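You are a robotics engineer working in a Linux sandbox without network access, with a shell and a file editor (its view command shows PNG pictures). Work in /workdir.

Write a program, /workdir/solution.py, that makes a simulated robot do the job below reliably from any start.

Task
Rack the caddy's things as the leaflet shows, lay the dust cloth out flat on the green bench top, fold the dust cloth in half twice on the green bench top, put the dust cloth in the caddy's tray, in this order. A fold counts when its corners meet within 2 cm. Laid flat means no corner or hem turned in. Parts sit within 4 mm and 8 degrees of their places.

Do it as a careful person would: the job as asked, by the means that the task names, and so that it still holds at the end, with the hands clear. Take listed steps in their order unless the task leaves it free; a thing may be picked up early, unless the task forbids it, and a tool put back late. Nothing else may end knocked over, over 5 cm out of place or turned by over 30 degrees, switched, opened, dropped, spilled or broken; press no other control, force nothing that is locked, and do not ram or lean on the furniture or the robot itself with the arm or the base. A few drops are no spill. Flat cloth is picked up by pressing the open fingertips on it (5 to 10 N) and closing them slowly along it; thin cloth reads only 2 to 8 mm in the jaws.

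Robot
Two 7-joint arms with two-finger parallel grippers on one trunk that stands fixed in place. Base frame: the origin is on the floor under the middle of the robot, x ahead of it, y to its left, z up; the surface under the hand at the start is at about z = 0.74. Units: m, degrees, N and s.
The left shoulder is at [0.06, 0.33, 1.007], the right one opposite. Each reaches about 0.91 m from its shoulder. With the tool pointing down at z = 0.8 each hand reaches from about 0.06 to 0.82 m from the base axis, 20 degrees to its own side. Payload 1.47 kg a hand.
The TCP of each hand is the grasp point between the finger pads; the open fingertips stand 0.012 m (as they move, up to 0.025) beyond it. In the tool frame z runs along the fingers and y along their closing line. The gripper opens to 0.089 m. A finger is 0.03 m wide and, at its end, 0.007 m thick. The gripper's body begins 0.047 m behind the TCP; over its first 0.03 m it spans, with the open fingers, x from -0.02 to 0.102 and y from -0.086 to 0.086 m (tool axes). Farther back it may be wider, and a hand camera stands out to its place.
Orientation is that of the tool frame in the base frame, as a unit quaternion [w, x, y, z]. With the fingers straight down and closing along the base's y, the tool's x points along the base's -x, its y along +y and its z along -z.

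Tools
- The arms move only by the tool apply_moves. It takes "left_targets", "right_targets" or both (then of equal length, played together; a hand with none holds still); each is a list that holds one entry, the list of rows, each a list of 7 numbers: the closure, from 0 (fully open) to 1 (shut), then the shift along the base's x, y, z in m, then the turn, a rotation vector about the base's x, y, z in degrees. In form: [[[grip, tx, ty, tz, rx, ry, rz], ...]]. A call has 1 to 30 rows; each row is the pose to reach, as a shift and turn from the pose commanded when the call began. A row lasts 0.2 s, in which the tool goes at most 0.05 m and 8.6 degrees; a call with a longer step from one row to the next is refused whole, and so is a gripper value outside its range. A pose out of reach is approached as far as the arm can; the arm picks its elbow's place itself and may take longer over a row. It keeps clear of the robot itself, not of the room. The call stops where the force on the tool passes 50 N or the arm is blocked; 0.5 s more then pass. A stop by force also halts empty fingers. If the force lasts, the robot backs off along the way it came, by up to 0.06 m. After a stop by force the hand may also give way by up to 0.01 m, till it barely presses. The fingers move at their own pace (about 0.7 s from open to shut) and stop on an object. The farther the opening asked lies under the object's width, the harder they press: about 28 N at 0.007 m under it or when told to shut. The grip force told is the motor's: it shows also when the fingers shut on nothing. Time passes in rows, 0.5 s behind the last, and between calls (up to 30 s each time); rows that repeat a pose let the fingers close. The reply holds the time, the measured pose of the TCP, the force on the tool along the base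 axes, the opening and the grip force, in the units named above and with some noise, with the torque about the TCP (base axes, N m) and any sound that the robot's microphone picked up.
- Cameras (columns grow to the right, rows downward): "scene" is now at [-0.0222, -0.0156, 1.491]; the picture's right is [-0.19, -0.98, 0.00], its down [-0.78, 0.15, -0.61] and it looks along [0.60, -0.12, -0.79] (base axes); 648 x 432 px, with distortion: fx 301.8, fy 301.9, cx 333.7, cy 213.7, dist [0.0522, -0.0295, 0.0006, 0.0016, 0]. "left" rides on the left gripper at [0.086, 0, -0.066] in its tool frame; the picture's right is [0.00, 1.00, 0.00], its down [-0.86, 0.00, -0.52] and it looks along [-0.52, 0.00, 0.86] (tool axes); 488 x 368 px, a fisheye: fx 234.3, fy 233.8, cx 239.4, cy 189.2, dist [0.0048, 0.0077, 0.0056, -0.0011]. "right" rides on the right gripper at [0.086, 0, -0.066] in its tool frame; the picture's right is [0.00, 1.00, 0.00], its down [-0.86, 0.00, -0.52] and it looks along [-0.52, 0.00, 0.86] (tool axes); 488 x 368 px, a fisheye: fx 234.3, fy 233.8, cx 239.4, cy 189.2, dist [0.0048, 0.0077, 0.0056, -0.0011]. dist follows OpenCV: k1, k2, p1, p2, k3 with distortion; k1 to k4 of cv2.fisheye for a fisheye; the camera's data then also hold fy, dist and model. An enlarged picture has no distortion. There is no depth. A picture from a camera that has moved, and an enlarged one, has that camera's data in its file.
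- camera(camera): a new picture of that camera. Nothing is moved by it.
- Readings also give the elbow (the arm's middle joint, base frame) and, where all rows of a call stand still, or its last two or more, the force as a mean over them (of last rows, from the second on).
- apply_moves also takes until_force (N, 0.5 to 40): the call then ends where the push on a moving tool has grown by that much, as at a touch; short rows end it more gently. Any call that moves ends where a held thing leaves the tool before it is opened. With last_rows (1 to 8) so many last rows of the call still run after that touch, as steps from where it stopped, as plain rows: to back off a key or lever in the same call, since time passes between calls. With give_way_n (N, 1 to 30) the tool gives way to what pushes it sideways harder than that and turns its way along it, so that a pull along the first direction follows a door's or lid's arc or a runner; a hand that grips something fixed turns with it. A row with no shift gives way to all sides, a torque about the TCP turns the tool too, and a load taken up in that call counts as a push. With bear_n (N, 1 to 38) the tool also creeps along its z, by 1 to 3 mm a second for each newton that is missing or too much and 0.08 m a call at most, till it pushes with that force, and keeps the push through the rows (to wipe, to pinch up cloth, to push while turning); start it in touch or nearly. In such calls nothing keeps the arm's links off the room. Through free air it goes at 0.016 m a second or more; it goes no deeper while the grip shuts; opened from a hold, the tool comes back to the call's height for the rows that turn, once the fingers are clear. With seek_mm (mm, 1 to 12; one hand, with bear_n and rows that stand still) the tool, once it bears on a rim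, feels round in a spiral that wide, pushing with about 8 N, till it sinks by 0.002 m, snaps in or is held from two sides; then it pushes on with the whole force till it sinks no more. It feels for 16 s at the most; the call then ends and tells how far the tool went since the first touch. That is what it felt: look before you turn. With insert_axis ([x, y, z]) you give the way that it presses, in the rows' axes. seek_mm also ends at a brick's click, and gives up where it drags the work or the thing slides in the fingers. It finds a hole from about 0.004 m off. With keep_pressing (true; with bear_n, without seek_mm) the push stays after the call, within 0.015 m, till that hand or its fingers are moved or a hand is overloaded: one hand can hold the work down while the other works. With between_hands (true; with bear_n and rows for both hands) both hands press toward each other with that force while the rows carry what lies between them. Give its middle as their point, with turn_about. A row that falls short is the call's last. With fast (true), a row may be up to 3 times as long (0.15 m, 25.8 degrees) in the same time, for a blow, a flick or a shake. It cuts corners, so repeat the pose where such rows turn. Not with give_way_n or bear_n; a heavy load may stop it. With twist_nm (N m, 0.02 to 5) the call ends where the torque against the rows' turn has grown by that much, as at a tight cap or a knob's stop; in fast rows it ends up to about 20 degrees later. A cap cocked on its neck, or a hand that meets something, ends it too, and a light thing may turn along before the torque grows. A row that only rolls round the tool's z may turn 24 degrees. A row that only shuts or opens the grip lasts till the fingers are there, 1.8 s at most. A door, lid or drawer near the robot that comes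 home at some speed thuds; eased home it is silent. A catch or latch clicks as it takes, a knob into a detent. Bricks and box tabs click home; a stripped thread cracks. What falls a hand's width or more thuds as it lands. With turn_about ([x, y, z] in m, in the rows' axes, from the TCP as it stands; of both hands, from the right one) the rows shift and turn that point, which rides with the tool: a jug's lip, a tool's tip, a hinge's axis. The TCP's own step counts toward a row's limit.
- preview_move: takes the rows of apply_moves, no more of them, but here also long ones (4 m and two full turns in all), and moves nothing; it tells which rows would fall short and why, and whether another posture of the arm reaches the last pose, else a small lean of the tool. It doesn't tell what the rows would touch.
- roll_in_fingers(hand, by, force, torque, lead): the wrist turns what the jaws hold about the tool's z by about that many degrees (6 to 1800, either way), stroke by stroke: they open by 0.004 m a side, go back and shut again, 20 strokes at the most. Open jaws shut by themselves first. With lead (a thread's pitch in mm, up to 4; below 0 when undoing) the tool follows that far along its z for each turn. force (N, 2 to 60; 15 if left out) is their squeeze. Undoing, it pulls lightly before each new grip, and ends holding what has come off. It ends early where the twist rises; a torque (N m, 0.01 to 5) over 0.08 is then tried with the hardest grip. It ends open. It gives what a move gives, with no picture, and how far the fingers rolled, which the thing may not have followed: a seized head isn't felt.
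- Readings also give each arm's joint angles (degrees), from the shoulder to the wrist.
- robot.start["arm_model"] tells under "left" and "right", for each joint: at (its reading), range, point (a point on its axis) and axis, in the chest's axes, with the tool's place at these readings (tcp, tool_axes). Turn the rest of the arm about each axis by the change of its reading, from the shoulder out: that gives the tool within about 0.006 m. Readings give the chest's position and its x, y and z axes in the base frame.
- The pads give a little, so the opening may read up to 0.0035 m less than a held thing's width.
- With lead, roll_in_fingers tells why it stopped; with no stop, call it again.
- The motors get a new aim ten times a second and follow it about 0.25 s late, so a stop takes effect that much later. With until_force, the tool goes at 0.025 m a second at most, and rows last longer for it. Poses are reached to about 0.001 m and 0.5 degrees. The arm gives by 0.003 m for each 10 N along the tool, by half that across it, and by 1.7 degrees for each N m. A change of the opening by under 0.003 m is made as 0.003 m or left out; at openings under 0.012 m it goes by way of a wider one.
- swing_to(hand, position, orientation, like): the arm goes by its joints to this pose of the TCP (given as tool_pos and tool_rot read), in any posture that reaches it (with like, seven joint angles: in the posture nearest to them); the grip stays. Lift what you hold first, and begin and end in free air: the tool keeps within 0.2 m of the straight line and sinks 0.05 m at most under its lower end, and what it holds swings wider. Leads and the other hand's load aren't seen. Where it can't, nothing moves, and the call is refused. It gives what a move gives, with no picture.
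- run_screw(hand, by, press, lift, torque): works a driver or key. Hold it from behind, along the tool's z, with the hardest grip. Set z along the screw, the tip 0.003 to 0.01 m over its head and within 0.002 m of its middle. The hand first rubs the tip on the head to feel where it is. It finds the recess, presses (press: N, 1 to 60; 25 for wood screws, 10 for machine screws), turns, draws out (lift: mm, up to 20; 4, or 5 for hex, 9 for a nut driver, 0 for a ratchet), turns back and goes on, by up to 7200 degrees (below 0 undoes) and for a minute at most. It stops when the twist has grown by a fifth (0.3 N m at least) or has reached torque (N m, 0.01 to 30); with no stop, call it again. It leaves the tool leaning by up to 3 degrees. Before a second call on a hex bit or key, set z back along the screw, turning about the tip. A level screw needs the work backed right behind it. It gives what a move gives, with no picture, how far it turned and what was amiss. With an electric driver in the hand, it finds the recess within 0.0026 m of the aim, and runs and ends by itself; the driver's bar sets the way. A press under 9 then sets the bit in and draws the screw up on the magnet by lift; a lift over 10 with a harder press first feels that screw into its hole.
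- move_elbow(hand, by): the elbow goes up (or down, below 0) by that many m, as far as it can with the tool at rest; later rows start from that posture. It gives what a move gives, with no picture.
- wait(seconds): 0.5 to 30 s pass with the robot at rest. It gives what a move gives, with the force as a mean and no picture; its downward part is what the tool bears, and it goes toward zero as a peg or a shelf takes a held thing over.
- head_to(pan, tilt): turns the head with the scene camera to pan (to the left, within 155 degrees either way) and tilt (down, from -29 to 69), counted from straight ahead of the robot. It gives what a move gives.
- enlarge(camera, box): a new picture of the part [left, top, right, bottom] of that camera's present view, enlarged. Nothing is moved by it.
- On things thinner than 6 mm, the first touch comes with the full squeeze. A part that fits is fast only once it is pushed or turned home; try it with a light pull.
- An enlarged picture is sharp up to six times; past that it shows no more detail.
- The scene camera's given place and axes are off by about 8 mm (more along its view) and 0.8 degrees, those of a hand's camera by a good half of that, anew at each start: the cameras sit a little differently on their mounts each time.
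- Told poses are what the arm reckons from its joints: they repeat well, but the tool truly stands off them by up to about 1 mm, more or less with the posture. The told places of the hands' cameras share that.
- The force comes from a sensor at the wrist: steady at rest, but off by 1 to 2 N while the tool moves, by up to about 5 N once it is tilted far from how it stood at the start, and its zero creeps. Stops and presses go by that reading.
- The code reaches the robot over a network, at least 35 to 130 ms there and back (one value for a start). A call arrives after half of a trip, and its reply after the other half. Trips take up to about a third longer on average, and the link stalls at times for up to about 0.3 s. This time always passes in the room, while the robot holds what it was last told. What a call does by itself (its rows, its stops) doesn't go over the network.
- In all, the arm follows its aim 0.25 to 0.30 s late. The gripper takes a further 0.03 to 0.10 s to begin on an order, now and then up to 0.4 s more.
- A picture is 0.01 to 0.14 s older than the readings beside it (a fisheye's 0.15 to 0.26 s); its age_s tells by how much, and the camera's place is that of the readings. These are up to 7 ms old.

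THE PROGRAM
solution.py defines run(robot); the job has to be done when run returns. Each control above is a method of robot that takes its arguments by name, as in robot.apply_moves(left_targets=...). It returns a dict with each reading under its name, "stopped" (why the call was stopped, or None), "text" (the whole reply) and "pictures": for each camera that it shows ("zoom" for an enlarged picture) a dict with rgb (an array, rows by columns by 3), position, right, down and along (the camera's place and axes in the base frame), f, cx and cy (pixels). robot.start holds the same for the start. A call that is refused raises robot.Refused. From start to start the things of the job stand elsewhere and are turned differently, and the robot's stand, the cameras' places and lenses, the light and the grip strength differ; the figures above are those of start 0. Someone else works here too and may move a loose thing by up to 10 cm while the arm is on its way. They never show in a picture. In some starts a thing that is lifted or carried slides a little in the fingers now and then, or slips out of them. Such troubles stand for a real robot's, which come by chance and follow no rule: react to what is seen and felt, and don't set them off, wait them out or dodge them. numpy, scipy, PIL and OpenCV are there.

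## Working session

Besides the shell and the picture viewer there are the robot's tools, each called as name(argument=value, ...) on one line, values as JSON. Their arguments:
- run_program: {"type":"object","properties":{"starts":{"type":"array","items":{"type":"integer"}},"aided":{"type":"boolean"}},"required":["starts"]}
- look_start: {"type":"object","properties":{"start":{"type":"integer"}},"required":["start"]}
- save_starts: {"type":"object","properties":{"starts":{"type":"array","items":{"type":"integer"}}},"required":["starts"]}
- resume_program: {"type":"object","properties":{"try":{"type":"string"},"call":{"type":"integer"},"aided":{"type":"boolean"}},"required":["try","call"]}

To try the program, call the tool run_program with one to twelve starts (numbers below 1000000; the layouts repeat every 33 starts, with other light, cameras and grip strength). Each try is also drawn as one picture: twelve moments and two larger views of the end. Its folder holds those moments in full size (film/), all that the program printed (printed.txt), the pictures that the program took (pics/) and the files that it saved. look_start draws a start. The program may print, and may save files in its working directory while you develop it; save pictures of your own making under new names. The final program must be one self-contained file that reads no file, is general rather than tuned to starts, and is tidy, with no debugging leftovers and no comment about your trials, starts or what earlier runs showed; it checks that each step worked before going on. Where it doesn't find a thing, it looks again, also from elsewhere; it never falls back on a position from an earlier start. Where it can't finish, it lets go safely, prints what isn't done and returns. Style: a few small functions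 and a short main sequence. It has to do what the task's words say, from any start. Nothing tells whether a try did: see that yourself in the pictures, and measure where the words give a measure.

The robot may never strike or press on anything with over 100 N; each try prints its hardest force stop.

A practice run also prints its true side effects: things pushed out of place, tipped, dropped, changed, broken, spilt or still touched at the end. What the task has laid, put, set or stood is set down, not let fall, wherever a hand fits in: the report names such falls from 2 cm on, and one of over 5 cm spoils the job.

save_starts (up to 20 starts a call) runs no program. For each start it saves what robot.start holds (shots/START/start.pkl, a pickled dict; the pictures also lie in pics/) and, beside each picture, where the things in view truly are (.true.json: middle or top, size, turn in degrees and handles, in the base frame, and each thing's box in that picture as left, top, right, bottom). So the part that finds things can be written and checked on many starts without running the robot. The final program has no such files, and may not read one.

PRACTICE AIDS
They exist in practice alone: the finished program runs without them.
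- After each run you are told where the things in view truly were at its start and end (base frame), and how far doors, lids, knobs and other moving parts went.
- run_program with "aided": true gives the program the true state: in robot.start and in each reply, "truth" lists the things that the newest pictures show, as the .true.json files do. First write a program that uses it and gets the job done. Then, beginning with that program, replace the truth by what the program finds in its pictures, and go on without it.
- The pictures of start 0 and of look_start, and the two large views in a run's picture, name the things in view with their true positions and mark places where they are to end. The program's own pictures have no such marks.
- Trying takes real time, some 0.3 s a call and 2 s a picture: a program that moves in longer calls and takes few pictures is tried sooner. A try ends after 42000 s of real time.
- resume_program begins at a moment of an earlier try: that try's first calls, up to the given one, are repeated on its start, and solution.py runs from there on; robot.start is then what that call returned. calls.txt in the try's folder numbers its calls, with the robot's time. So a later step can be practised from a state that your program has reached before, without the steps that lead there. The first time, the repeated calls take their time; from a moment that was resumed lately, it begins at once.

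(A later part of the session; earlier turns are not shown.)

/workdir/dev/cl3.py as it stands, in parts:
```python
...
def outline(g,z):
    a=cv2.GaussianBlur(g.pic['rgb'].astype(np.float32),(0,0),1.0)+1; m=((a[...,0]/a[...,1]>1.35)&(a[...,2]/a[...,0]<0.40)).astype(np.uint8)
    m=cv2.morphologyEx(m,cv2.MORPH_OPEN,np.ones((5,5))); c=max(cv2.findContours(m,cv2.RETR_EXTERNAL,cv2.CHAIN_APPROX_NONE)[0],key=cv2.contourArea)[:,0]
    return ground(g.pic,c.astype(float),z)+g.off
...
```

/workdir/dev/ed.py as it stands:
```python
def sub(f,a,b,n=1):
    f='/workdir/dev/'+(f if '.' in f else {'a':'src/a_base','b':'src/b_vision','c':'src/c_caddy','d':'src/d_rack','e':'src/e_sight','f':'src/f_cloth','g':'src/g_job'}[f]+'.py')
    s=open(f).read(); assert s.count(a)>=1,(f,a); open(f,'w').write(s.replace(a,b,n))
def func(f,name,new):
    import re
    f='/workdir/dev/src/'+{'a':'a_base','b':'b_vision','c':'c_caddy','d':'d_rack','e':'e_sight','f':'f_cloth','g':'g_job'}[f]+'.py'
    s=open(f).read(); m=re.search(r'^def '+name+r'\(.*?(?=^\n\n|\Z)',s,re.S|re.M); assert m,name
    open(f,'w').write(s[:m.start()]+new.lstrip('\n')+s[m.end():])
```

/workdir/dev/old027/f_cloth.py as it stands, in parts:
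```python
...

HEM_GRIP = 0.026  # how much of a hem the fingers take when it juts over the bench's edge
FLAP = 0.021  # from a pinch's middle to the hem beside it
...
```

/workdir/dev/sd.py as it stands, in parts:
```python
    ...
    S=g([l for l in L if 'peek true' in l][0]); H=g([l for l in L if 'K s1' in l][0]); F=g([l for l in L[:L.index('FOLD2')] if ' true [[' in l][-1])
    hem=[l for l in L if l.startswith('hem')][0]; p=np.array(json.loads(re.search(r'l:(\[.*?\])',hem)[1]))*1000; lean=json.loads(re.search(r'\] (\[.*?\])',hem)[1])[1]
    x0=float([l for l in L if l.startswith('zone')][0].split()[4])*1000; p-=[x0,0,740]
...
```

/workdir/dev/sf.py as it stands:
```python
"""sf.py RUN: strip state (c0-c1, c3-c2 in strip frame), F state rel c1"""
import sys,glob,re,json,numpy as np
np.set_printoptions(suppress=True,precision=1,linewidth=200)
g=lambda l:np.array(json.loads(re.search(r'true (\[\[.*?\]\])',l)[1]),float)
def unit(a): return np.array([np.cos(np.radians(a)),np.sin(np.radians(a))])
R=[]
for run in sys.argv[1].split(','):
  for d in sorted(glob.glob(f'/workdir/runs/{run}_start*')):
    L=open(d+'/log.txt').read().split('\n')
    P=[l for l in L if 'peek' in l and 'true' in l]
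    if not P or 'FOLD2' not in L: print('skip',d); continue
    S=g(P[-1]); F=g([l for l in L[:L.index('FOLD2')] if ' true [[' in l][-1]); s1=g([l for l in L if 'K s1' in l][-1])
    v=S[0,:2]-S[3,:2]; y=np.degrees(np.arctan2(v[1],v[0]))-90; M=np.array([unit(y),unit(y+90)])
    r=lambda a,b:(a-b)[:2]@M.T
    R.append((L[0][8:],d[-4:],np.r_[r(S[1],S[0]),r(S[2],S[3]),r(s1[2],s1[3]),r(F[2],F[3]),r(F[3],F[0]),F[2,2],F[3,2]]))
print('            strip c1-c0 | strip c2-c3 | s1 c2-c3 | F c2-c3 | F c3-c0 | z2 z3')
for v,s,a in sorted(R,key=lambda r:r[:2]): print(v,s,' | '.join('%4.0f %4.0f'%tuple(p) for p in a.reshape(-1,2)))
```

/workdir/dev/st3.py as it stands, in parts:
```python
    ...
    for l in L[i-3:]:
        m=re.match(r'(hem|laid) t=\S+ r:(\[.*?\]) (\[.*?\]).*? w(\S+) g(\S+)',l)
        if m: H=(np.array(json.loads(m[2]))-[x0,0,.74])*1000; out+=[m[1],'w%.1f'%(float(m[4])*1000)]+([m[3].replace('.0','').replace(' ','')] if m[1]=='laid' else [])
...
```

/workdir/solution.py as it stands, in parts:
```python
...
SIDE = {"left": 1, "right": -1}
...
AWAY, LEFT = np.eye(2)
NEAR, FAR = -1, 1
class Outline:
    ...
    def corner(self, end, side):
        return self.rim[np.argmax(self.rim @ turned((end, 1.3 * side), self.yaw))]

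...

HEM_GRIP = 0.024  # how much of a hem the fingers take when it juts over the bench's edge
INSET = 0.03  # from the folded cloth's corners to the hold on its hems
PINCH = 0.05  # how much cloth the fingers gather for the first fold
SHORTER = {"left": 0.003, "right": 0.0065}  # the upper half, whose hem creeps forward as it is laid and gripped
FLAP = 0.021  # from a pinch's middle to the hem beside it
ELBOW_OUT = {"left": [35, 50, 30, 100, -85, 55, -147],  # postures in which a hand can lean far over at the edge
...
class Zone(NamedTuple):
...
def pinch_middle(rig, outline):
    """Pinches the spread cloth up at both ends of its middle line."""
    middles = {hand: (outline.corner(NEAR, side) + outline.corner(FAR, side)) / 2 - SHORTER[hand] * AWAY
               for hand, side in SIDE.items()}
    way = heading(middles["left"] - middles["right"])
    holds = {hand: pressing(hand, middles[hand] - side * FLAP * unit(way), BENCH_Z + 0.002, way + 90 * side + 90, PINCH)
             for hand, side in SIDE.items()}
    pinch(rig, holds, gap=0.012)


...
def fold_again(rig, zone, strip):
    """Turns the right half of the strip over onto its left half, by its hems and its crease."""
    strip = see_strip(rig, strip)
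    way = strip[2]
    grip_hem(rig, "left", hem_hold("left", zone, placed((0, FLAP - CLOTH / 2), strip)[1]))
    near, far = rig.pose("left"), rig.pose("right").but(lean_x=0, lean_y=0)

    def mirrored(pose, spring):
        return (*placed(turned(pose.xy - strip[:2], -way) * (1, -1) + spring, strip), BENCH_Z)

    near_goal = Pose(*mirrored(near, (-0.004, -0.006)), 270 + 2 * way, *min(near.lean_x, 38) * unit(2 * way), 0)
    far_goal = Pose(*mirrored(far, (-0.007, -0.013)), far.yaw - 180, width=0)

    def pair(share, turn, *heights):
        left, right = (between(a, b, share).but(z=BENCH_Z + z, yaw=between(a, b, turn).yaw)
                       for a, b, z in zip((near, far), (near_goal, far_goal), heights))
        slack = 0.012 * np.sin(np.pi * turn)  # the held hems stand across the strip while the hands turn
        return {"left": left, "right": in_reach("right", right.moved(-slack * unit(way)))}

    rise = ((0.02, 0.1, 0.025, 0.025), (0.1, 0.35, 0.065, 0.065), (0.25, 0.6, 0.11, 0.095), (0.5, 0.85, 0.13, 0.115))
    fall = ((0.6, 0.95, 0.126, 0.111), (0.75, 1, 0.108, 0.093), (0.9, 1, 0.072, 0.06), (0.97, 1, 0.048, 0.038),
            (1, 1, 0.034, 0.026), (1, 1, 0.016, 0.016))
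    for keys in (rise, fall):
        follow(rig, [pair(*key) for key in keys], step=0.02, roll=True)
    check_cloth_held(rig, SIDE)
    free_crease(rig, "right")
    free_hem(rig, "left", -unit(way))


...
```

```bash
cd /workdir/dev; ./py sa.py 059 -v | cut -c1-190; ./py sf.py 059; grep -H "nudged\|^foot\|STOPPED\|FAILED\|LOST\|PUT BACK\|NOTE" ../runs/059*/log.txt | sed 's/..\/runs\/059_start//; s/\/log.txt//' | cut -c1-150; grep -h " K \|INTRAY\|^K " ../runs/059_start650/log.txt
```

```text
059/650 f F 5,9 -16,-4 -11,-1 | P 5,10 -15,-3 -12,3 | I 27,-45 -12,-2 -9,3 =25 60
059/651 f F 0,6 -4,-5 13,-5 | P 0,6 -3,-4 11,-5 | I -4,5 2,-1 15,-2 =20 21
059/652 f F 2,9 -8,1 10,5 | P 1,9 -9,0 9,6 | I 0,7 -3,2 15,7 =19 19
059/653 f F 2,12 -6,-4 -2,2 | P 1,11 -7,-4 -3,2 | I 0,10 -2,-2 -1,5 =19 14
059/654 f F 5,8 -4,5 8,5 | P 4,8 -4,10 5,6 | I 2,1 -1,13 9,8 =14 14
059/655 f F 4,8 -8,-2 4,4 | P 5,8 -7,0 5,5 | I 4,7 3,6 17,12 =19 21
059/656 f F 5,9 -9,0 0,4 | P 4,9 -9,0 -2,4 | I -2,8 -2,1 5,5 =18 10
059/657 f F 1,11 -13,-4 -7,-5 | P 0,11 -13,-2 -9,-7 | I 0,10 -15,0 -8,-8 =21 22
059/673 f F 4,10 -3,1 4,4 | P 3,9 -4,1 3,4 | I -3,7 1,7 10,10 =12 15
059/674 f F 1,10 -2,1 5,5 | P 2,10 -3,4 3,7 | I -1,9 0,7 8,11 =13 14
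059/679 f F 3,8 -11,-1 -5,2 | P 3,8 -11,-2 -6,2 | I 0,6 -8,0 -3,2 =17 11
059/692 f F 2,7 -10,-9 4,-1 | P 1,7 -10,-7 5,1 | I -1,7 -2,2 14,7 =22 18
variant f 12 spread F 18.2 H 19.9
  F      y [ 8.9 -1.8  1.6] sd [1.6 3.5 3.6] x [ 2.8 -7.8  1.9] sd [1.7 4.1 6.8]
  P      y [ 8.8 -0.6  2.3] sd [1.5 4.2 4.1] x [ 2.4 -7.9  0.8] sd [1.8 3.8 6.8] dy [-0.1  1.2  0.8] sd [0.5 1.7 1.4]
  grip2  y [8.2 1.7 3.8] sd [1.8 5.  4.8] x [ 0.9 -5.8 -0.2] sd [2.1 4.  5.8] dy [-0.6  2.2  1.5] sd [1.  1.3 1.8]
  laid   y [2.6 2.  3.6] sd [15.1  4.9  5.2] x [-5.2 -0.4  2.3] sd [6.3 1.4 1.8] dy [-5.7  0.3 -0.2] sd [15.4  1.   1.1]
  I      y [2.7 2.8 5. ] sd [14.6  4.4  5.5] x [ 1.8 -3.2  6. ] sd [7.9 5.3 8.8] dy [0.1 0.8 1.4] sd [2.3 2.  2. ]
            strip c1-c0 | strip c2-c3 | s1 c2-c3 | F c2-c3 | F c3-c0 | z2 z3
f t650   -4  -11 |    1   -3 |   -2   -2 |   -5   -4 |  -15  -12 |    1    5
f t651   -1   -7 |  -16    0 |  -11   -5 |  -17   -1 |   14  -10 |    3   11
f t652   -0   -8 |  -11   -2 |  -12   -5 |  -18   -5 |    8   -3 |    7   10
f t653    0  -11 |    0   -3 |   -4   -3 |   -3   -6 |   -3  -10 |    8    7
f t654   -3   -8 |   -8   -2 |   -9   -4 |  -12   -1 |    3   -3 |    1    8
f t655   -3   -8 |   -3   -1 |   -6   -4 |  -11   -7 |    0   -4 |   11    9
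f t656   -4  -10 |    0   -3 |   -4   -0 |   -8   -5 |   -4   -6 |    9    9
f t657    0  -11 |   -0   -5 |   -3   -1 |   -6    0 |   -6  -17 |    1    8
f t673   -4  -10 |    3   -6 |   -3   -0 |   -7   -4 |    1   -6 |    5    7
f t674    0   -9 |    1   -3 |   -4   -3 |   -7   -5 |    5   -5 |   10   10
f t679   -2   -8 |   -3   -3 |   -4   -2 |   -6   -4 |   -7   -7 |    6    8
f t692   -0   -7 |   -6    1 |   -8   -8 |  -13   -9 |    3   -8 |   11    9
650:foot [ 0.448 -0.344]
651:foot [0.39  0.035]
652:nudged [ 0.345 -0.185]
652:foot [0.359 0.147]
653:STOPPED stopped in row 11 (right hand): the held thing left the tool; the commanded pose is now the measured one
653:LOST t=273.1 r:[0.6714, -0.2489, 0.8347] [-147.0, -0.0, -0.0] F[0.0, 0.1, 0.4] T[-0.01, -0.01, 0.0] w0.0365 g0.1 
653:foot [ 0.449 -0.227]
654:foot [0.413 0.08 ]
655:nudged [ 0.312  -0.1024]
655:foot [ 0.37   -0.1064]
656:STOPPED stopped in row 8 (right hand): the held thing left the tool; the commanded pose is now the measured one
656:LOST t=195.1 r:[0.6166, -0.2616, 0.8346] [-142.0, 0.0, 0.0] F[0.0, 0.2, 0.2] T[-0.05, 0.0, 0.0] w0.0368 g0.2 
656:foot [0.408 0.149]
657:foot [ 0.449 -0.248]
673:foot [0.414 0.023]
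674:STOPPED stopped in row 7 (right hand): the held thing left the tool; the commanded pose is now the measured one
674:LOST t=203.7 r:[0.5446, -0.3836, 0.88] [-76.0, -0.0, 0.0] F[0.3, 0.1, 0.0] T[-0.02, 0.04, 0.0] w0.0368 g0.0 
674:foot [ 0.372 -0.085]
674:STOPPED stopped in row 3 (right hand): the held thing left the tool; the commanded pose is now the measured one
679:nudged [0.312  0.1267]
679:foot [0.36   0.1047]
692:foot [ 0.377 -0.199]
  K s1 true [[16, 34, 1], [10, 24, 2], [19, 17, 41], [21, 19, 40]] top 0.781 open 0.24 spread 17
  K grip2 true [[-4, 34, 1], [-4, 24, 9], [-17, 22, 20], [-16, 29, 19]] top 0.765 open 0.26 spread 18
K laid t 490.0 true [[-43, 32, 1], [-52, 78, 14], [-55, 76, 32], [-53, 81, 29]] top 0.797 open 0.22 spread 58
INTRAY t 499.8 true [[-40, 32, 1], [-67, 77, 1], [-79, 75, 2], [-76, 80, 4]] top 0.796 open 0.24 spread 60
```

```bash
cd /workdir/dev; cat > sg.py <<'EOF'
"""sg.py RUN: flat state, pinch places, strip state"""
import sys,glob,re,json,numpy as np
np.set_printoptions(suppress=True,precision=1,linewidth=200)
g=lambda l:np.array(json.loads(re.search(r'true (\[\[.*?\]\])',l)[1]),float)
def unit(a): return np.array([np.cos(np.radians(a)),np.sin(np.radians(a))])
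R=[]
for run in sys.argv[1].split(','):
  for d in sorted(glob.glob(f'/workdir/runs/{run}_start*')):
    try: L=open(d+'/log.txt').read().split('\n')
    except: continue
    P=[l for l in L if 'peek' in l and 'true' in l]
    if not P or 'FLAT' not in L: continue
    i=L.index('FLAT'); A=g([l for l in L[:i] if ' true [[' in l][-1]); p=[l for l in L[i:] if l.startswith('pinched')][0]
    x0=float([l for l in L if l.startswith('zone')][0].split()[-1])
    l=np.array(json.loads(re.search(r'l:(\[.*?\])',p)[1]))*1000; r=np.array(json.loads(re.search(r'r:(\[.*?\])',p)[1]))*1000
    w=re.findall(r' w([\d.]+)',p); lean=re.findall(r'\] (\[.*?\]) F',p)
    S=g(P[-1]); v=S[0,:2]-S[3,:2]; y=np.degrees(np.arctan2(v[1],v[0]))-90; M=np.array([unit(y),unit(y+90)])
    q=lambda a,b:((a-b)[:2]@M.T)[0]
    R.append((r[0]-x0*1000-(A[2,0]+A[3,0])/2, '%s %s edge %.2f | L off %5.1f -> %4.0f | R off %5.1f y %3.0f len %3.0f -> %4.0f  c2 %s c3 %s w %s %s'%(run,d[-4:],x0,l[0]-x0*1000-(A[0,0]+A[1,0])/2,q(S[1],S[0]),r[0]-x0*1000-(A[2,0]+A[3,0])/2,r[1]-(A[2,1]+A[3,1])/2,A[3,0]-A[2,0],q(S[2],S[3]),S[2,[0,2]],S[3,[0,2]],w[1],lean[1])))
for _,s in sorted(R): print(s)
EOF
./py sg.py 059,050,057,052,051 | cut -c1-150
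```

```text
059 t673 edge 0.50 | L off  -4.8 ->   -4 | R off  -8.6 y  21 len 339 ->    3  c2 [-26.  -6.] c3 [-28.  -7.] w 0.0026 [90.0, -0.0, -0.0]
059 t654 edge 0.35 | L off  -6.5 ->   -3 | R off  -7.7 y  22 len 342 ->   -8  c2 [-25.   1.] c3 [-17.   0.] w 0.0024 [89.0, -0.0, -0.0]
059 t651 edge 0.45 | L off  -4.0 ->   -1 | R off  -7.0 y  23 len 341 ->  -16  c2 [-24.  -3.] c3 [-8.  1.] w 0.0023 [90.0, -0.0, 0.0]
059 t650 edge 0.45 | L off  -3.8 ->   -4 | R off  -6.8 y  23 len 341 ->    1  c2 [-29.  -4.] c3 [-30.  -7.] w 0.0028 [90.0, 0.0, -0.0]
050 1067 edge 0.35 | L off  -5.6 ->   -2 | R off  -6.7 y  22 len 342 ->  -11  c2 [-26.   0.] c3 [-15.  -1.] w 0.0024 [90.0, -0.0, -0.0]
059 t692 edge 0.35 | L off  -5.1 ->   -0 | R off  -6.5 y  22 len 341 ->   -6  c2 [-31.  -6.] c3 [-25.  -8.] w 0.0023 [90.0, -0.0, -0.0]
051 1101 edge 0.40 | L off  -3.1 ->   -2 | R off  -6.4 y  22 len 342 ->   -1  c2 [-31.  -4.] c3 [-29.  -7.] w 0.0024 [90.0, 0.0, -0.0]
059 t653 edge 0.40 | L off  -2.8 ->    0 | R off  -6.0 y  21 len 340 ->    0  c2 [-21.   1.] c3 [-21.  -1.] w 0.0025 [90.0, 0.0, -0.0]
059 t652 edge 0.50 | L off  -3.5 ->   -0 | R off  -5.9 y  23 len 339 ->  -11  c2 [-22.   3.] c3 [-11.   1.] w 0.0023 [90.0, 0.0, 0.0]
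050 1038 edge 0.45 | L off  -3.3 ->   -2 | R off  -5.8 y  22 len 341 ->    1  c2 [-29.  -4.] c3 [-29.  -7.] w 0.0028 [90.0, -0.0, -0.0]
052 1103 edge 0.25 | L off  -1.6 ->    0 | R off  -5.6 y  21 len 341 ->   -3  c2 [-32.  -6.] c3 [-29. -11.] w 0.0029 [90.0, 0.0, -0.0]
059 t674 edge 0.25 | L off  -5.8 ->    0 | R off  -5.5 y  24 len 340 ->    1  c2 [-30.  -8.] c3 [-31. -10.] w 0.0024 [90.0, -0.0, -0.0]
059 t657 edge 0.35 | L off  -0.4 ->    0 | R off  -5.4 y  24 len 341 ->   -0  c2 [-30.  -4.] c3 [-29.  -9.] w 0.0027 [89.0, -0.0, 0.0]
059 t679 edge 0.45 | L off  -2.5 ->   -2 | R off  -5.2 y  24 len 341 ->   -3  c2 [-23.   0.] c3 [-20.  -1.] w 0.0024 [90.0, -0.0, -0.0]
050 1048 edge 0.50 | L off  -2.7 ->   -1 | R off  -5.2 y  22 len 337 ->   -5  c2 [-27.  -5.] c3 [-22.  -5.] w 0.0024 [91.0, -0.0, 0.0]
057 1101 edge 0.40 | L off  -1.8 ->   -2 | R off  -5.0 y  21 len 341 ->   -3  c2 [-28.  -4.] c3 [-26.  -5.] w 0.0024 [106.0, -0.0, -0.0]
052 1101 edge 0.40 | L off  -3.6 ->   -3 | R off  -4.9 y  21 len 342 ->   -5  c2 [-28.  -3.] c3 [-23.  -4.] w 0.0024 [90.0, 0.0, -0.0]
059 t656 edge 0.50 | L off  -4.8 ->   -4 | R off  -4.7 y  24 len 341 ->    0  c2 [-25.  -2.] c3 [-25.  -4.] w 0.0024 [90.0, 0.0, -0.0]
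052 1093 edge 0.40 | L off  -0.3 ->   -1 | R off  -4.7 y  20 len 338 ->   -4  c2 [-27.   2.] c3 [-23.  -4.] w 0.0023 [90.0, -0.0, -0.0]
057 1103 edge 0.25 | L off  -2.0 ->   -0 | R off  -4.6 y  21 len 340 ->   -0  c2 [-27.  -5.] c3 [-27.  -7.] w 0.0024 [96.0, 0.0, -0.0]
052 1091 edge 0.40 | L off  -1.7 ->   -0 | R off  -4.5 y  22 len 339 ->   -2  c2 [-26.  -1.] c3 [-24.  -4.] w 0.0025 [90.0, -0.0, 0.0]
051 1089 edge 0.40 | L off  -1.0 ->   -3 | R off  -4.2 y  23 len 341 ->   -4  c2 [-26.  -1.] c3 [-22.  -2.] w 0.0026 [91.0, -0.0, -0.0]
050 1062 edge 0.35 | L off  -2.6 ->    0 | R off  -4.1 y  25 len 339 ->    1  c2 [-29.  -8.] c3 [-30. -12.] w 0.0027 [91.0, -0.0, 0.0]
050 1069 edge 0.50 | L off  -4.1 ->    1 | R off  -4.0 y  21 len 340 ->    1  c2 [-23.  -2.] c3 [-24.  -4.] w 0.0022 [90.0, 0.0, 0.0]
052 1121 edge 0.35 | L off  -2.1 ->    0 | R off  -3.8 y  24 len 340 ->    1  c2 [-28.  -8.] c3 [-28.  -8.] w 0.0025 [90.0, 0.0, 0.0]
057 1108 edge 0.45 | L off  -3.8 ->    0 | R off  -3.6 y  24 len 342 ->   -3  c2 [-30.  -5.] c3 [-27.  -9.] w 0.0024 [106.0, -0.0, -0.0]
052 1108 edge 0.45 | L off  -4.6 ->   -1 | R off  -3.5 y  24 len 343 ->   -6  c2 [-29.  -6.] c3 [-23.  -6.] w 0.0024 [90.0, -0.0, 0.0]
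051 1093 edge 0.40 | L off   0.9 ->   -1 | R off  -3.3 y  21 len 340 ->   -3  c2 [-22.   1.] c3 [-19.   0.] w 0.0023 [90.0, 0.0, 0.0]
050 1073 edge 0.50 | L off  -2.7 ->   -2 | R off  -3.0 y  23 len 340 ->   -1  c2 [-25.  -3.] c3 [-24.  -4.] w 0.0024 [91.0, -0.0, -0.0]
050 1082 edge 0.40 | L off  -5.4 ->   -4 | R off  -3.0 y  24 len 342 ->   -1  c2 [-30.  -5.] c3 [-28.  -6.] w 0.0029 [90.0, 0.0, 0.0]
052 1105 edge 0.40 | L off   0.8 ->   -1 | R off  -3.0 y  24 len 339 ->   -2  c2 [-25.  -3.] c3 [-23.  -6.] w 0.0024 [91.0, 0.0, -0.0]
057 1091 edge 0.40 | L off  -2.0 ->   -2 | R off  -3.0 y  21 len 341 ->   -1  c2 [-29.  -3.] c3 [-28.  -7.] w 0.0028 [101.0, 0.0, 0.0]
057 1093 edge 0.40 | L off  -0.6 ->   -1 | R off  -3.0 y  22 len 340 ->    0  c2 [-27.  -3.] c3 [-28.  -6.] w 0.0023 [106.0, 0.0, -0.0]
057 1099 edge 0.40 | L off  -1.3 ->   -1 | R off  -2.9 y  21 len 341 ->   -1  c2 [-29.  -3.] c3 [-28.  -5.] w 0.0027 [101.0, 0.0, 0.0]
052 1116 edge 0.35 | L off  -0.7 ->    1 | R off  -2.8 y  22 len 341 ->   -5  c2 [-28.  -6.] c3 [-23.  -5.] w 0.0024 [90.0, 0.0, -0.0]
059 t655 edge 0.40 | L off  -0.7 ->   -3 | R off  -2.8 y  23 len 341 ->   -3  c2 [-25.  -1.] c3 [-22.  -4.] w 0.0023 [90.0, -0.0, -0.0]
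057 1105 edge 0.40 | L off   1.2 ->   -2 | R off  -2.4 y  23 len 340 ->    0  c2 [-26.  -2.] c3 [-27.  -6.] w 0.0024 [102.0, 0.0, -0.0]
050 1086 edge 0.35 | L off  -4.0 ->   -3 | R off  -2.2 y  20 len 341 ->   -1  c2 [-31.  -6.] c3 [-29.  -7.] w 0.0024 [90.0, -0.0, 0.0]
052 1099 edge 0.40 | L off  -2.6 ->   -1 | R off  -2.2 y  21 len 341 ->    1  c2 [-28.  -4.] c3 [-28.  -6.] w 0.0027 [90.0, 0.0, -0.0]
057 1096 edge 0.35 | L off   0.6 ->   -1 | R off  -2.1 y  21 len 338 ->   -2  c2 [-26.  -1.] c3 [-24.  -3.] w 0.0024 [96.0, -0.0, -0.0]
050 1057 edge 0.40 | L off  -2.7 ->   -3 | R off  -2.0 y  22 len 341 ->   -1  c2 [-30.  -3.] c3 [-28.  -5.] w 0.0024 [90.0, -0.0, -0.0]
050 1059 edge 0.40 | L off  -2.0 ->    0 | R off  -1.9 y  24 len 339 ->    2  c2 [-27.  -3.] c3 [-29.  -7.] w 0.0024 [90.0, -0.0, -0.0]
052 1089 edge 0.40 | L off   0.1 ->   -1 | R off  -1.7 y  23 len 340 ->   -3  c2 [-22.   2.] c3 [-19.   0.] w 0.0026 [90.0, -0.0, -0.0]
052 1096 edge 0.35 | L off   0.1 ->   -2 | R off  -1.7 y  20 len 339 ->    2  c2 [-23.  -2.] c3 [-24.  -6.] w 0.0024 [90.0, -0.0, -0.0]
057 1089 edge 0.40 | L off   0.6 ->   -0 | R off  -1.6 y  23 len 339 ->    1  c2 [-24.   0.] c3 [-25.  -3.] w 0.0026 [96.0, 0.0, 0.0]
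050 1064 edge 0.45 | L off  -4.3 ->   -1 | R off  -1.2 y  22 len 340 ->    1  c2 [-27.  -1.] c3 [-28.  -4.] w 0.0025 [90.0, 0.0, -0.0]
052 1111 edge 0.45 | L off   1.3 ->   -2 | R off  -0.9 y  20 len 339 ->    0  c2 [-23.   1.] c3 [-23.  -1.] w 0.0023 [90.0, -0.0, -0.0]
051 1096 edge 0.35 | L off   1.5 ->   -1 | R off  -0.4 y  20 len 341 ->   -1  c2 [-30.  -3.] c3 [-28.  -5.] w 0.0024 [90.0, -0.0, -0.0]
050 1076 edge 0.35 | L off  -2.1 ->    1 | R off   0.5 y  24 len 342 ->   -2  c2 [-29.  -4.] c3 [-27.  -5.] w 0.0024 [90.0, -0.0, 0.0]
```

```bash
cd /workdir/dev; cat > l2.py <<'EOF'
import sys,glob,re,json,numpy as np
g=lambda l:np.array(json.loads(re.search(r'true (\[\[.*?\]\])',l)[1]),float)
R=[]
for run in '048,050,051,052,059'.split(','):
  for d in sorted(glob.glob(f'/workdir/runs/{run}_start*')):
    L=open(d+'/log.txt').read().split('\n')
    if 'PUSHED' not in L or not any('K laid' in l for l in L): continue
    P=g([l for l in L[:L.index('PUSHED')] if ' true [[' in l][-1]); G=g([l for l in L if 'K grip2' in l][0]); K=g([l for l in L if 'K laid' in l][0])
    h=[l for l in L if l.startswith('hem') and ' r:' in l][0]; y=json.loads(re.search(r'r:(\[.*?\])',h)[1])[1]*1000
    R.append((P[0,0],'%s %s P x %s  y-hold %s | grip z %s | laid c0-c1 %s w %s'%(run,d[-4:],P[:,0],(P[:,1]-y).round(),G[:,2],K[0]-K[1],re.search(r' w([\d.]+)',h)[1])))
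for _,s in sorted(R)[::-1][:16]+sorted(R)[:4]: print(s)
print(np.mean([r[0] for r in R]),np.std([r[0] for r in R]))
EOF
./py l2.py
```

```text
059 t650 P x [ -1.  -6. -21. -18.]  y-hold [36. 26. 23. 29.] | grip z [ 1.  9. 20. 19.] | laid c0-c1 [  9. -46. -13.] w 0.004
059 t679 P x [ -5.  -8. -19. -14.]  y-hold [34. 26. 24. 28.] | grip z [ 5. 15. 25. 23.] | laid c0-c1 [ 5. -8. -7.] w 0.0056
059 t657 P x [ -9.  -9. -22. -18.]  y-hold [32. 21. 19. 14.] | grip z [ 6. 12. 23. 23.] | laid c0-c1 [-4. 10. -4.] w 0.0067
059 t656 P x [ -9. -13. -22. -15.]  y-hold [37. 28. 28. 32.] | grip z [ 5. 14. 22. 20.] | laid c0-c1 [-9.  8. -7.] w 0.0061
050 1038 P x [-11. -13. -23. -16.]  y-hold [33. 24. 20. 26.] | grip z [ 4. 14. 23. 21.] | laid c0-c1 [13. -5. -8.] w 0.0056
048 t566 P x [-11. -14. -16. -14.]  y-hold [21. 11. 27. 30.] | grip z [ 9. 13. 16. 18.] | laid c0-c1 [ -1. -14.  -5.] w 0.0059
059 t655 P x [-12. -17. -24. -12.]  y-hold [35. 27. 27. 32.] | grip z [ 9. 17. 24. 19.] | laid c0-c1 [ -9.   7. -11.] w 0.0061
052 1099 P x [-12. -15. -21. -14.]  y-hold [34. 24. 24. 23.] | grip z [ 8. 17. 22. 21.] | laid c0-c1 [-5. -8. -8.] w 0.0055
052 1091 P x [-12. -13. -22. -14.]  y-hold [24. 16. 14. 16.] | grip z [11. 13. 21. 19.] | laid c0-c1 [  0. -11.  -2.] w 0.0053
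059 t692 P x [-13. -14. -24.  -9.]  y-hold [31. 24. 17. 25.] | grip z [10. 14. 21. 15.] | laid c0-c1 [ -6. -10.  -8.] w 0.0059
059 t654 P x [-13. -17. -21. -12.]  y-hold [32. 24. 34. 30.] | grip z [ 5. 16. 19. 18.] | laid c0-c1 [ 11.   1. -12.] w 0.0053
059 t652 P x [-13. -14. -23.  -5.]  y-hold [40. 31. 31. 37.] | grip z [ 3. 15. 23. 14.] | laid c0-c1 [16. -1. -6.] w 0.0059
052 1089 P x [-13. -15. -22. -15.]  y-hold [30. 20. 22. 18.] | grip z [12. 17. 24. 22.] | laid c0-c1 [-9.  0. -8.] w 0.0058
048 t591 P x [-13. -13. -24. -19.]  y-hold [32. 23. 20. 23.] | grip z [11. 13. 21. 19.] | laid c0-c1 [ 0.  9. -2.] w 0.0056
048 t582 P x [-13. -14. -22. -16.]  y-hold [30. 22. 15. 18.] | grip z [ 8. 13. 21. 19.] | laid c0-c1 [-10.   6.  -4.] w 0.0053
059 t673 P x [-14. -17. -21. -14.]  y-hold [31. 22. 23. 26.] | grip z [11. 16. 21. 19.] | laid c0-c1 [-11.  -6.  -7.] w 0.0061
048 t579 P x [-26. -27. -29. -29.]  y-hold [32. 24. 25. 26.] | grip z [14. 22. 24. 30.] | laid c0-c1 [ 1. -7. -5.] w 0.0082
048 t585 P x [-26. -26. -21. -24.]  y-hold [33. 24. 21. 20.] | grip z [19. 25. 24. 29.] | laid c0-c1 [-8.  8. -5.] w 0.0076
050 1067 P x [-26. -27. -26.  -9.]  y-hold [27. 22. 31. 35.] | grip z [20. 22. 23. 15.] | laid c0-c1 [-5.  0. -2.] w 0.0051
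052 1103 P x [-25. -27. -35. -25.]  y-hold [38. 28. 30. 29.] | grip z [ 4. 12. 17. 20.] | laid c0-c1 [ -5.   7. -10.] w 0.0084
-17.0 5.484380673562788
```

```bash
cd /workdir/dev; cat > l.py <<'EOF'
from ed import *
sub('f','SHORTER = {"left": 0.003, "right": 0.0065}  # the upper half, whose hem creeps forward as it is laid and gripped\n','')
sub('f','''    middles = {hand: (outline.corner(NEAR, side) + outline.corner(FAR, side)) / 2 - SHORTER[hand] * AWAY
               for hand, side in SIDE.items()}''','''    middles = {hand: (outline.corner(NEAR, side) + outline.corner(FAR, side)) / 2 for hand, side in SIDE.items()}''')
sub('f','mirrored(near, (-0.004, -0.006))','mirrored(near, (0, -0.005))')
sub('f','mirrored(far, (-0.007, -0.013))','mirrored(far, (-0.005, -0.013))')
sub('f','HEM_GRIP = 0.024','HEM_GRIP = 0.026')
EOF
./py l.py; cd ..; cat > dev/final.sh <<'EOF'
#!/bin/bash
cd /workdir; cat dev/src/[a-y]_*.py > solution.py; cp solution.py dev/final_$1.py; echo long lines: $(awk 'length>120' solution.py | wc -l)
python3 - <<'PY'
import ast,re
s=open('/workdir/solution.py').read()
t=ast.parse(s)
names=[n.name for n in ast.walk(t) if isinstance(n,(ast.FunctionDef,ast.ClassDef))]
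names+=[x.id for n in t.body if isinstance(n,ast.Assign) for tt in n.targets for x in ast.walk(tt) if isinstance(x,ast.Name)]
for n in names:
    if len(re.findall(r'\b'+n+r'\b',s))<2: print('unused',n)
PY
EOF
chmod +x dev/final.sh; dev/final.sh v6; diff dev/final_v4.py solution.py; grep -n "HEM_GRIP" solution.py
```

```text
long lines: 0
823,830d822
< def upper_corner(view, corner, yaw):
<     """Where the upper layer ends beside this left corner of the lower one, on which it casts a shadow."""
<     frame = np.r_[corner, yaw]
<     points = grid((0.02, -0.007), (0.01, 0.006), 0.0005)
<     red = view.plan(placed(points, frame), BENCH_Z + 0.003)[..., 0].mean(axis=1)
<     return placed((0, points[2 + np.argmax(red[:-4] - red[4:]), 0, 1]), frame)
< 
< 
854c846
< HEM_GRIP = 0.024  # how much of a hem the fingers take when it juts over the bench's edge
---
> HEM_GRIP = 0.026  # how much of a hem the fingers take when it juts over the bench's edge
948c940
<     return np.r_[(right + upper_corner(view, again, strip[2])) / 2, heading(left - right) - 90]
---
>     return np.r_[(right + again) / 2, heading(left - right) - 90]
996,997c988,989
<         foot = nearest_obstacle(look_down(rig, np.array([zone.edge + CLOTH / 2, zone.y])), zone)
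<         if foot[0] > zone.edge + CLOTH + 0.017:
---
>         x, y = nearest_obstacle(look_down(rig, np.array([zone.edge + CLOTH / 2, zone.y])), zone)
>         if x > zone.edge + CLOTH + 0.017:
999,1003c991,999
<         start = in_reach("right", Pose(*foot - 0.035 * AWAY, BENCH_Z + 0.008, 90, 30, 0, 0), AWAY, 0.06)
<         end = in_reach("right", start.but(x=zone.edge + CLOTH + 0.01), AWAY)
<         rig.move({"right": [start.moved(-0.04 * AWAY, 0.1), start]})
<         rig.move({"right": end}, until_force=15)
<         rig.move({"right": start.moved(-0.04 * AWAY, 0.1)})
---
>         hand = "left" if y > 0 else "right"
>         end = in_reach(hand, Pose(zone.edge + CLOTH + 0.01, y, BENCH_Z + 0.008, -90 * SIDE[hand], 30, 0, 0), AWAY)
>         above = end.but(x=x - 0.075).moved(up=0.1)
>         withdraw(rig)
>         rig.move({hand: [above, end.but(x=x - 0.035)]})
>         rig.move({hand: end}, until_force=15)
>         rig.move({hand: above})
>         withdraw(rig)
>         rig.park("left")
1086,1087c1082
<     middles = {hand: (outline.corner(NEAR, side) + outline.corner(FAR, side)) / 2 - 0.003 * AWAY
<                for hand, side in SIDE.items()}
---
>     middles = {hand: (outline.corner(NEAR, side) + outline.corner(FAR, side)) / 2 for hand, side in SIDE.items()}
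1161,1162c1156,1157
<     near_goal = Pose(*mirrored(near, (0, 0.005)), 270 + 2 * way, *min(near.lean_x, 38) * unit(2 * way), 0)
<     far_goal = Pose(*mirrored(far, (-0.005, -0.004)), far.yaw - 180, width=0)
---
>     near_goal = Pose(*mirrored(near, (0, -0.005)), 270 + 2 * way, *min(near.lean_x, 38) * unit(2 * way), 0)
>     far_goal = Pose(*mirrored(far, (-0.005, -0.013)), far.yaw - 180, width=0)
846:HEM_GRIP = 0.026  # how much of a hem the fingers take when it juts over the bench's edge
1181:        if jut > HEM_GRIP - 0.003:
1184:        draw(rig, {"right": end}, {"right": (jut - HEM_GRIP - (hold.z - BENCH_Z)) * AWAY})
```

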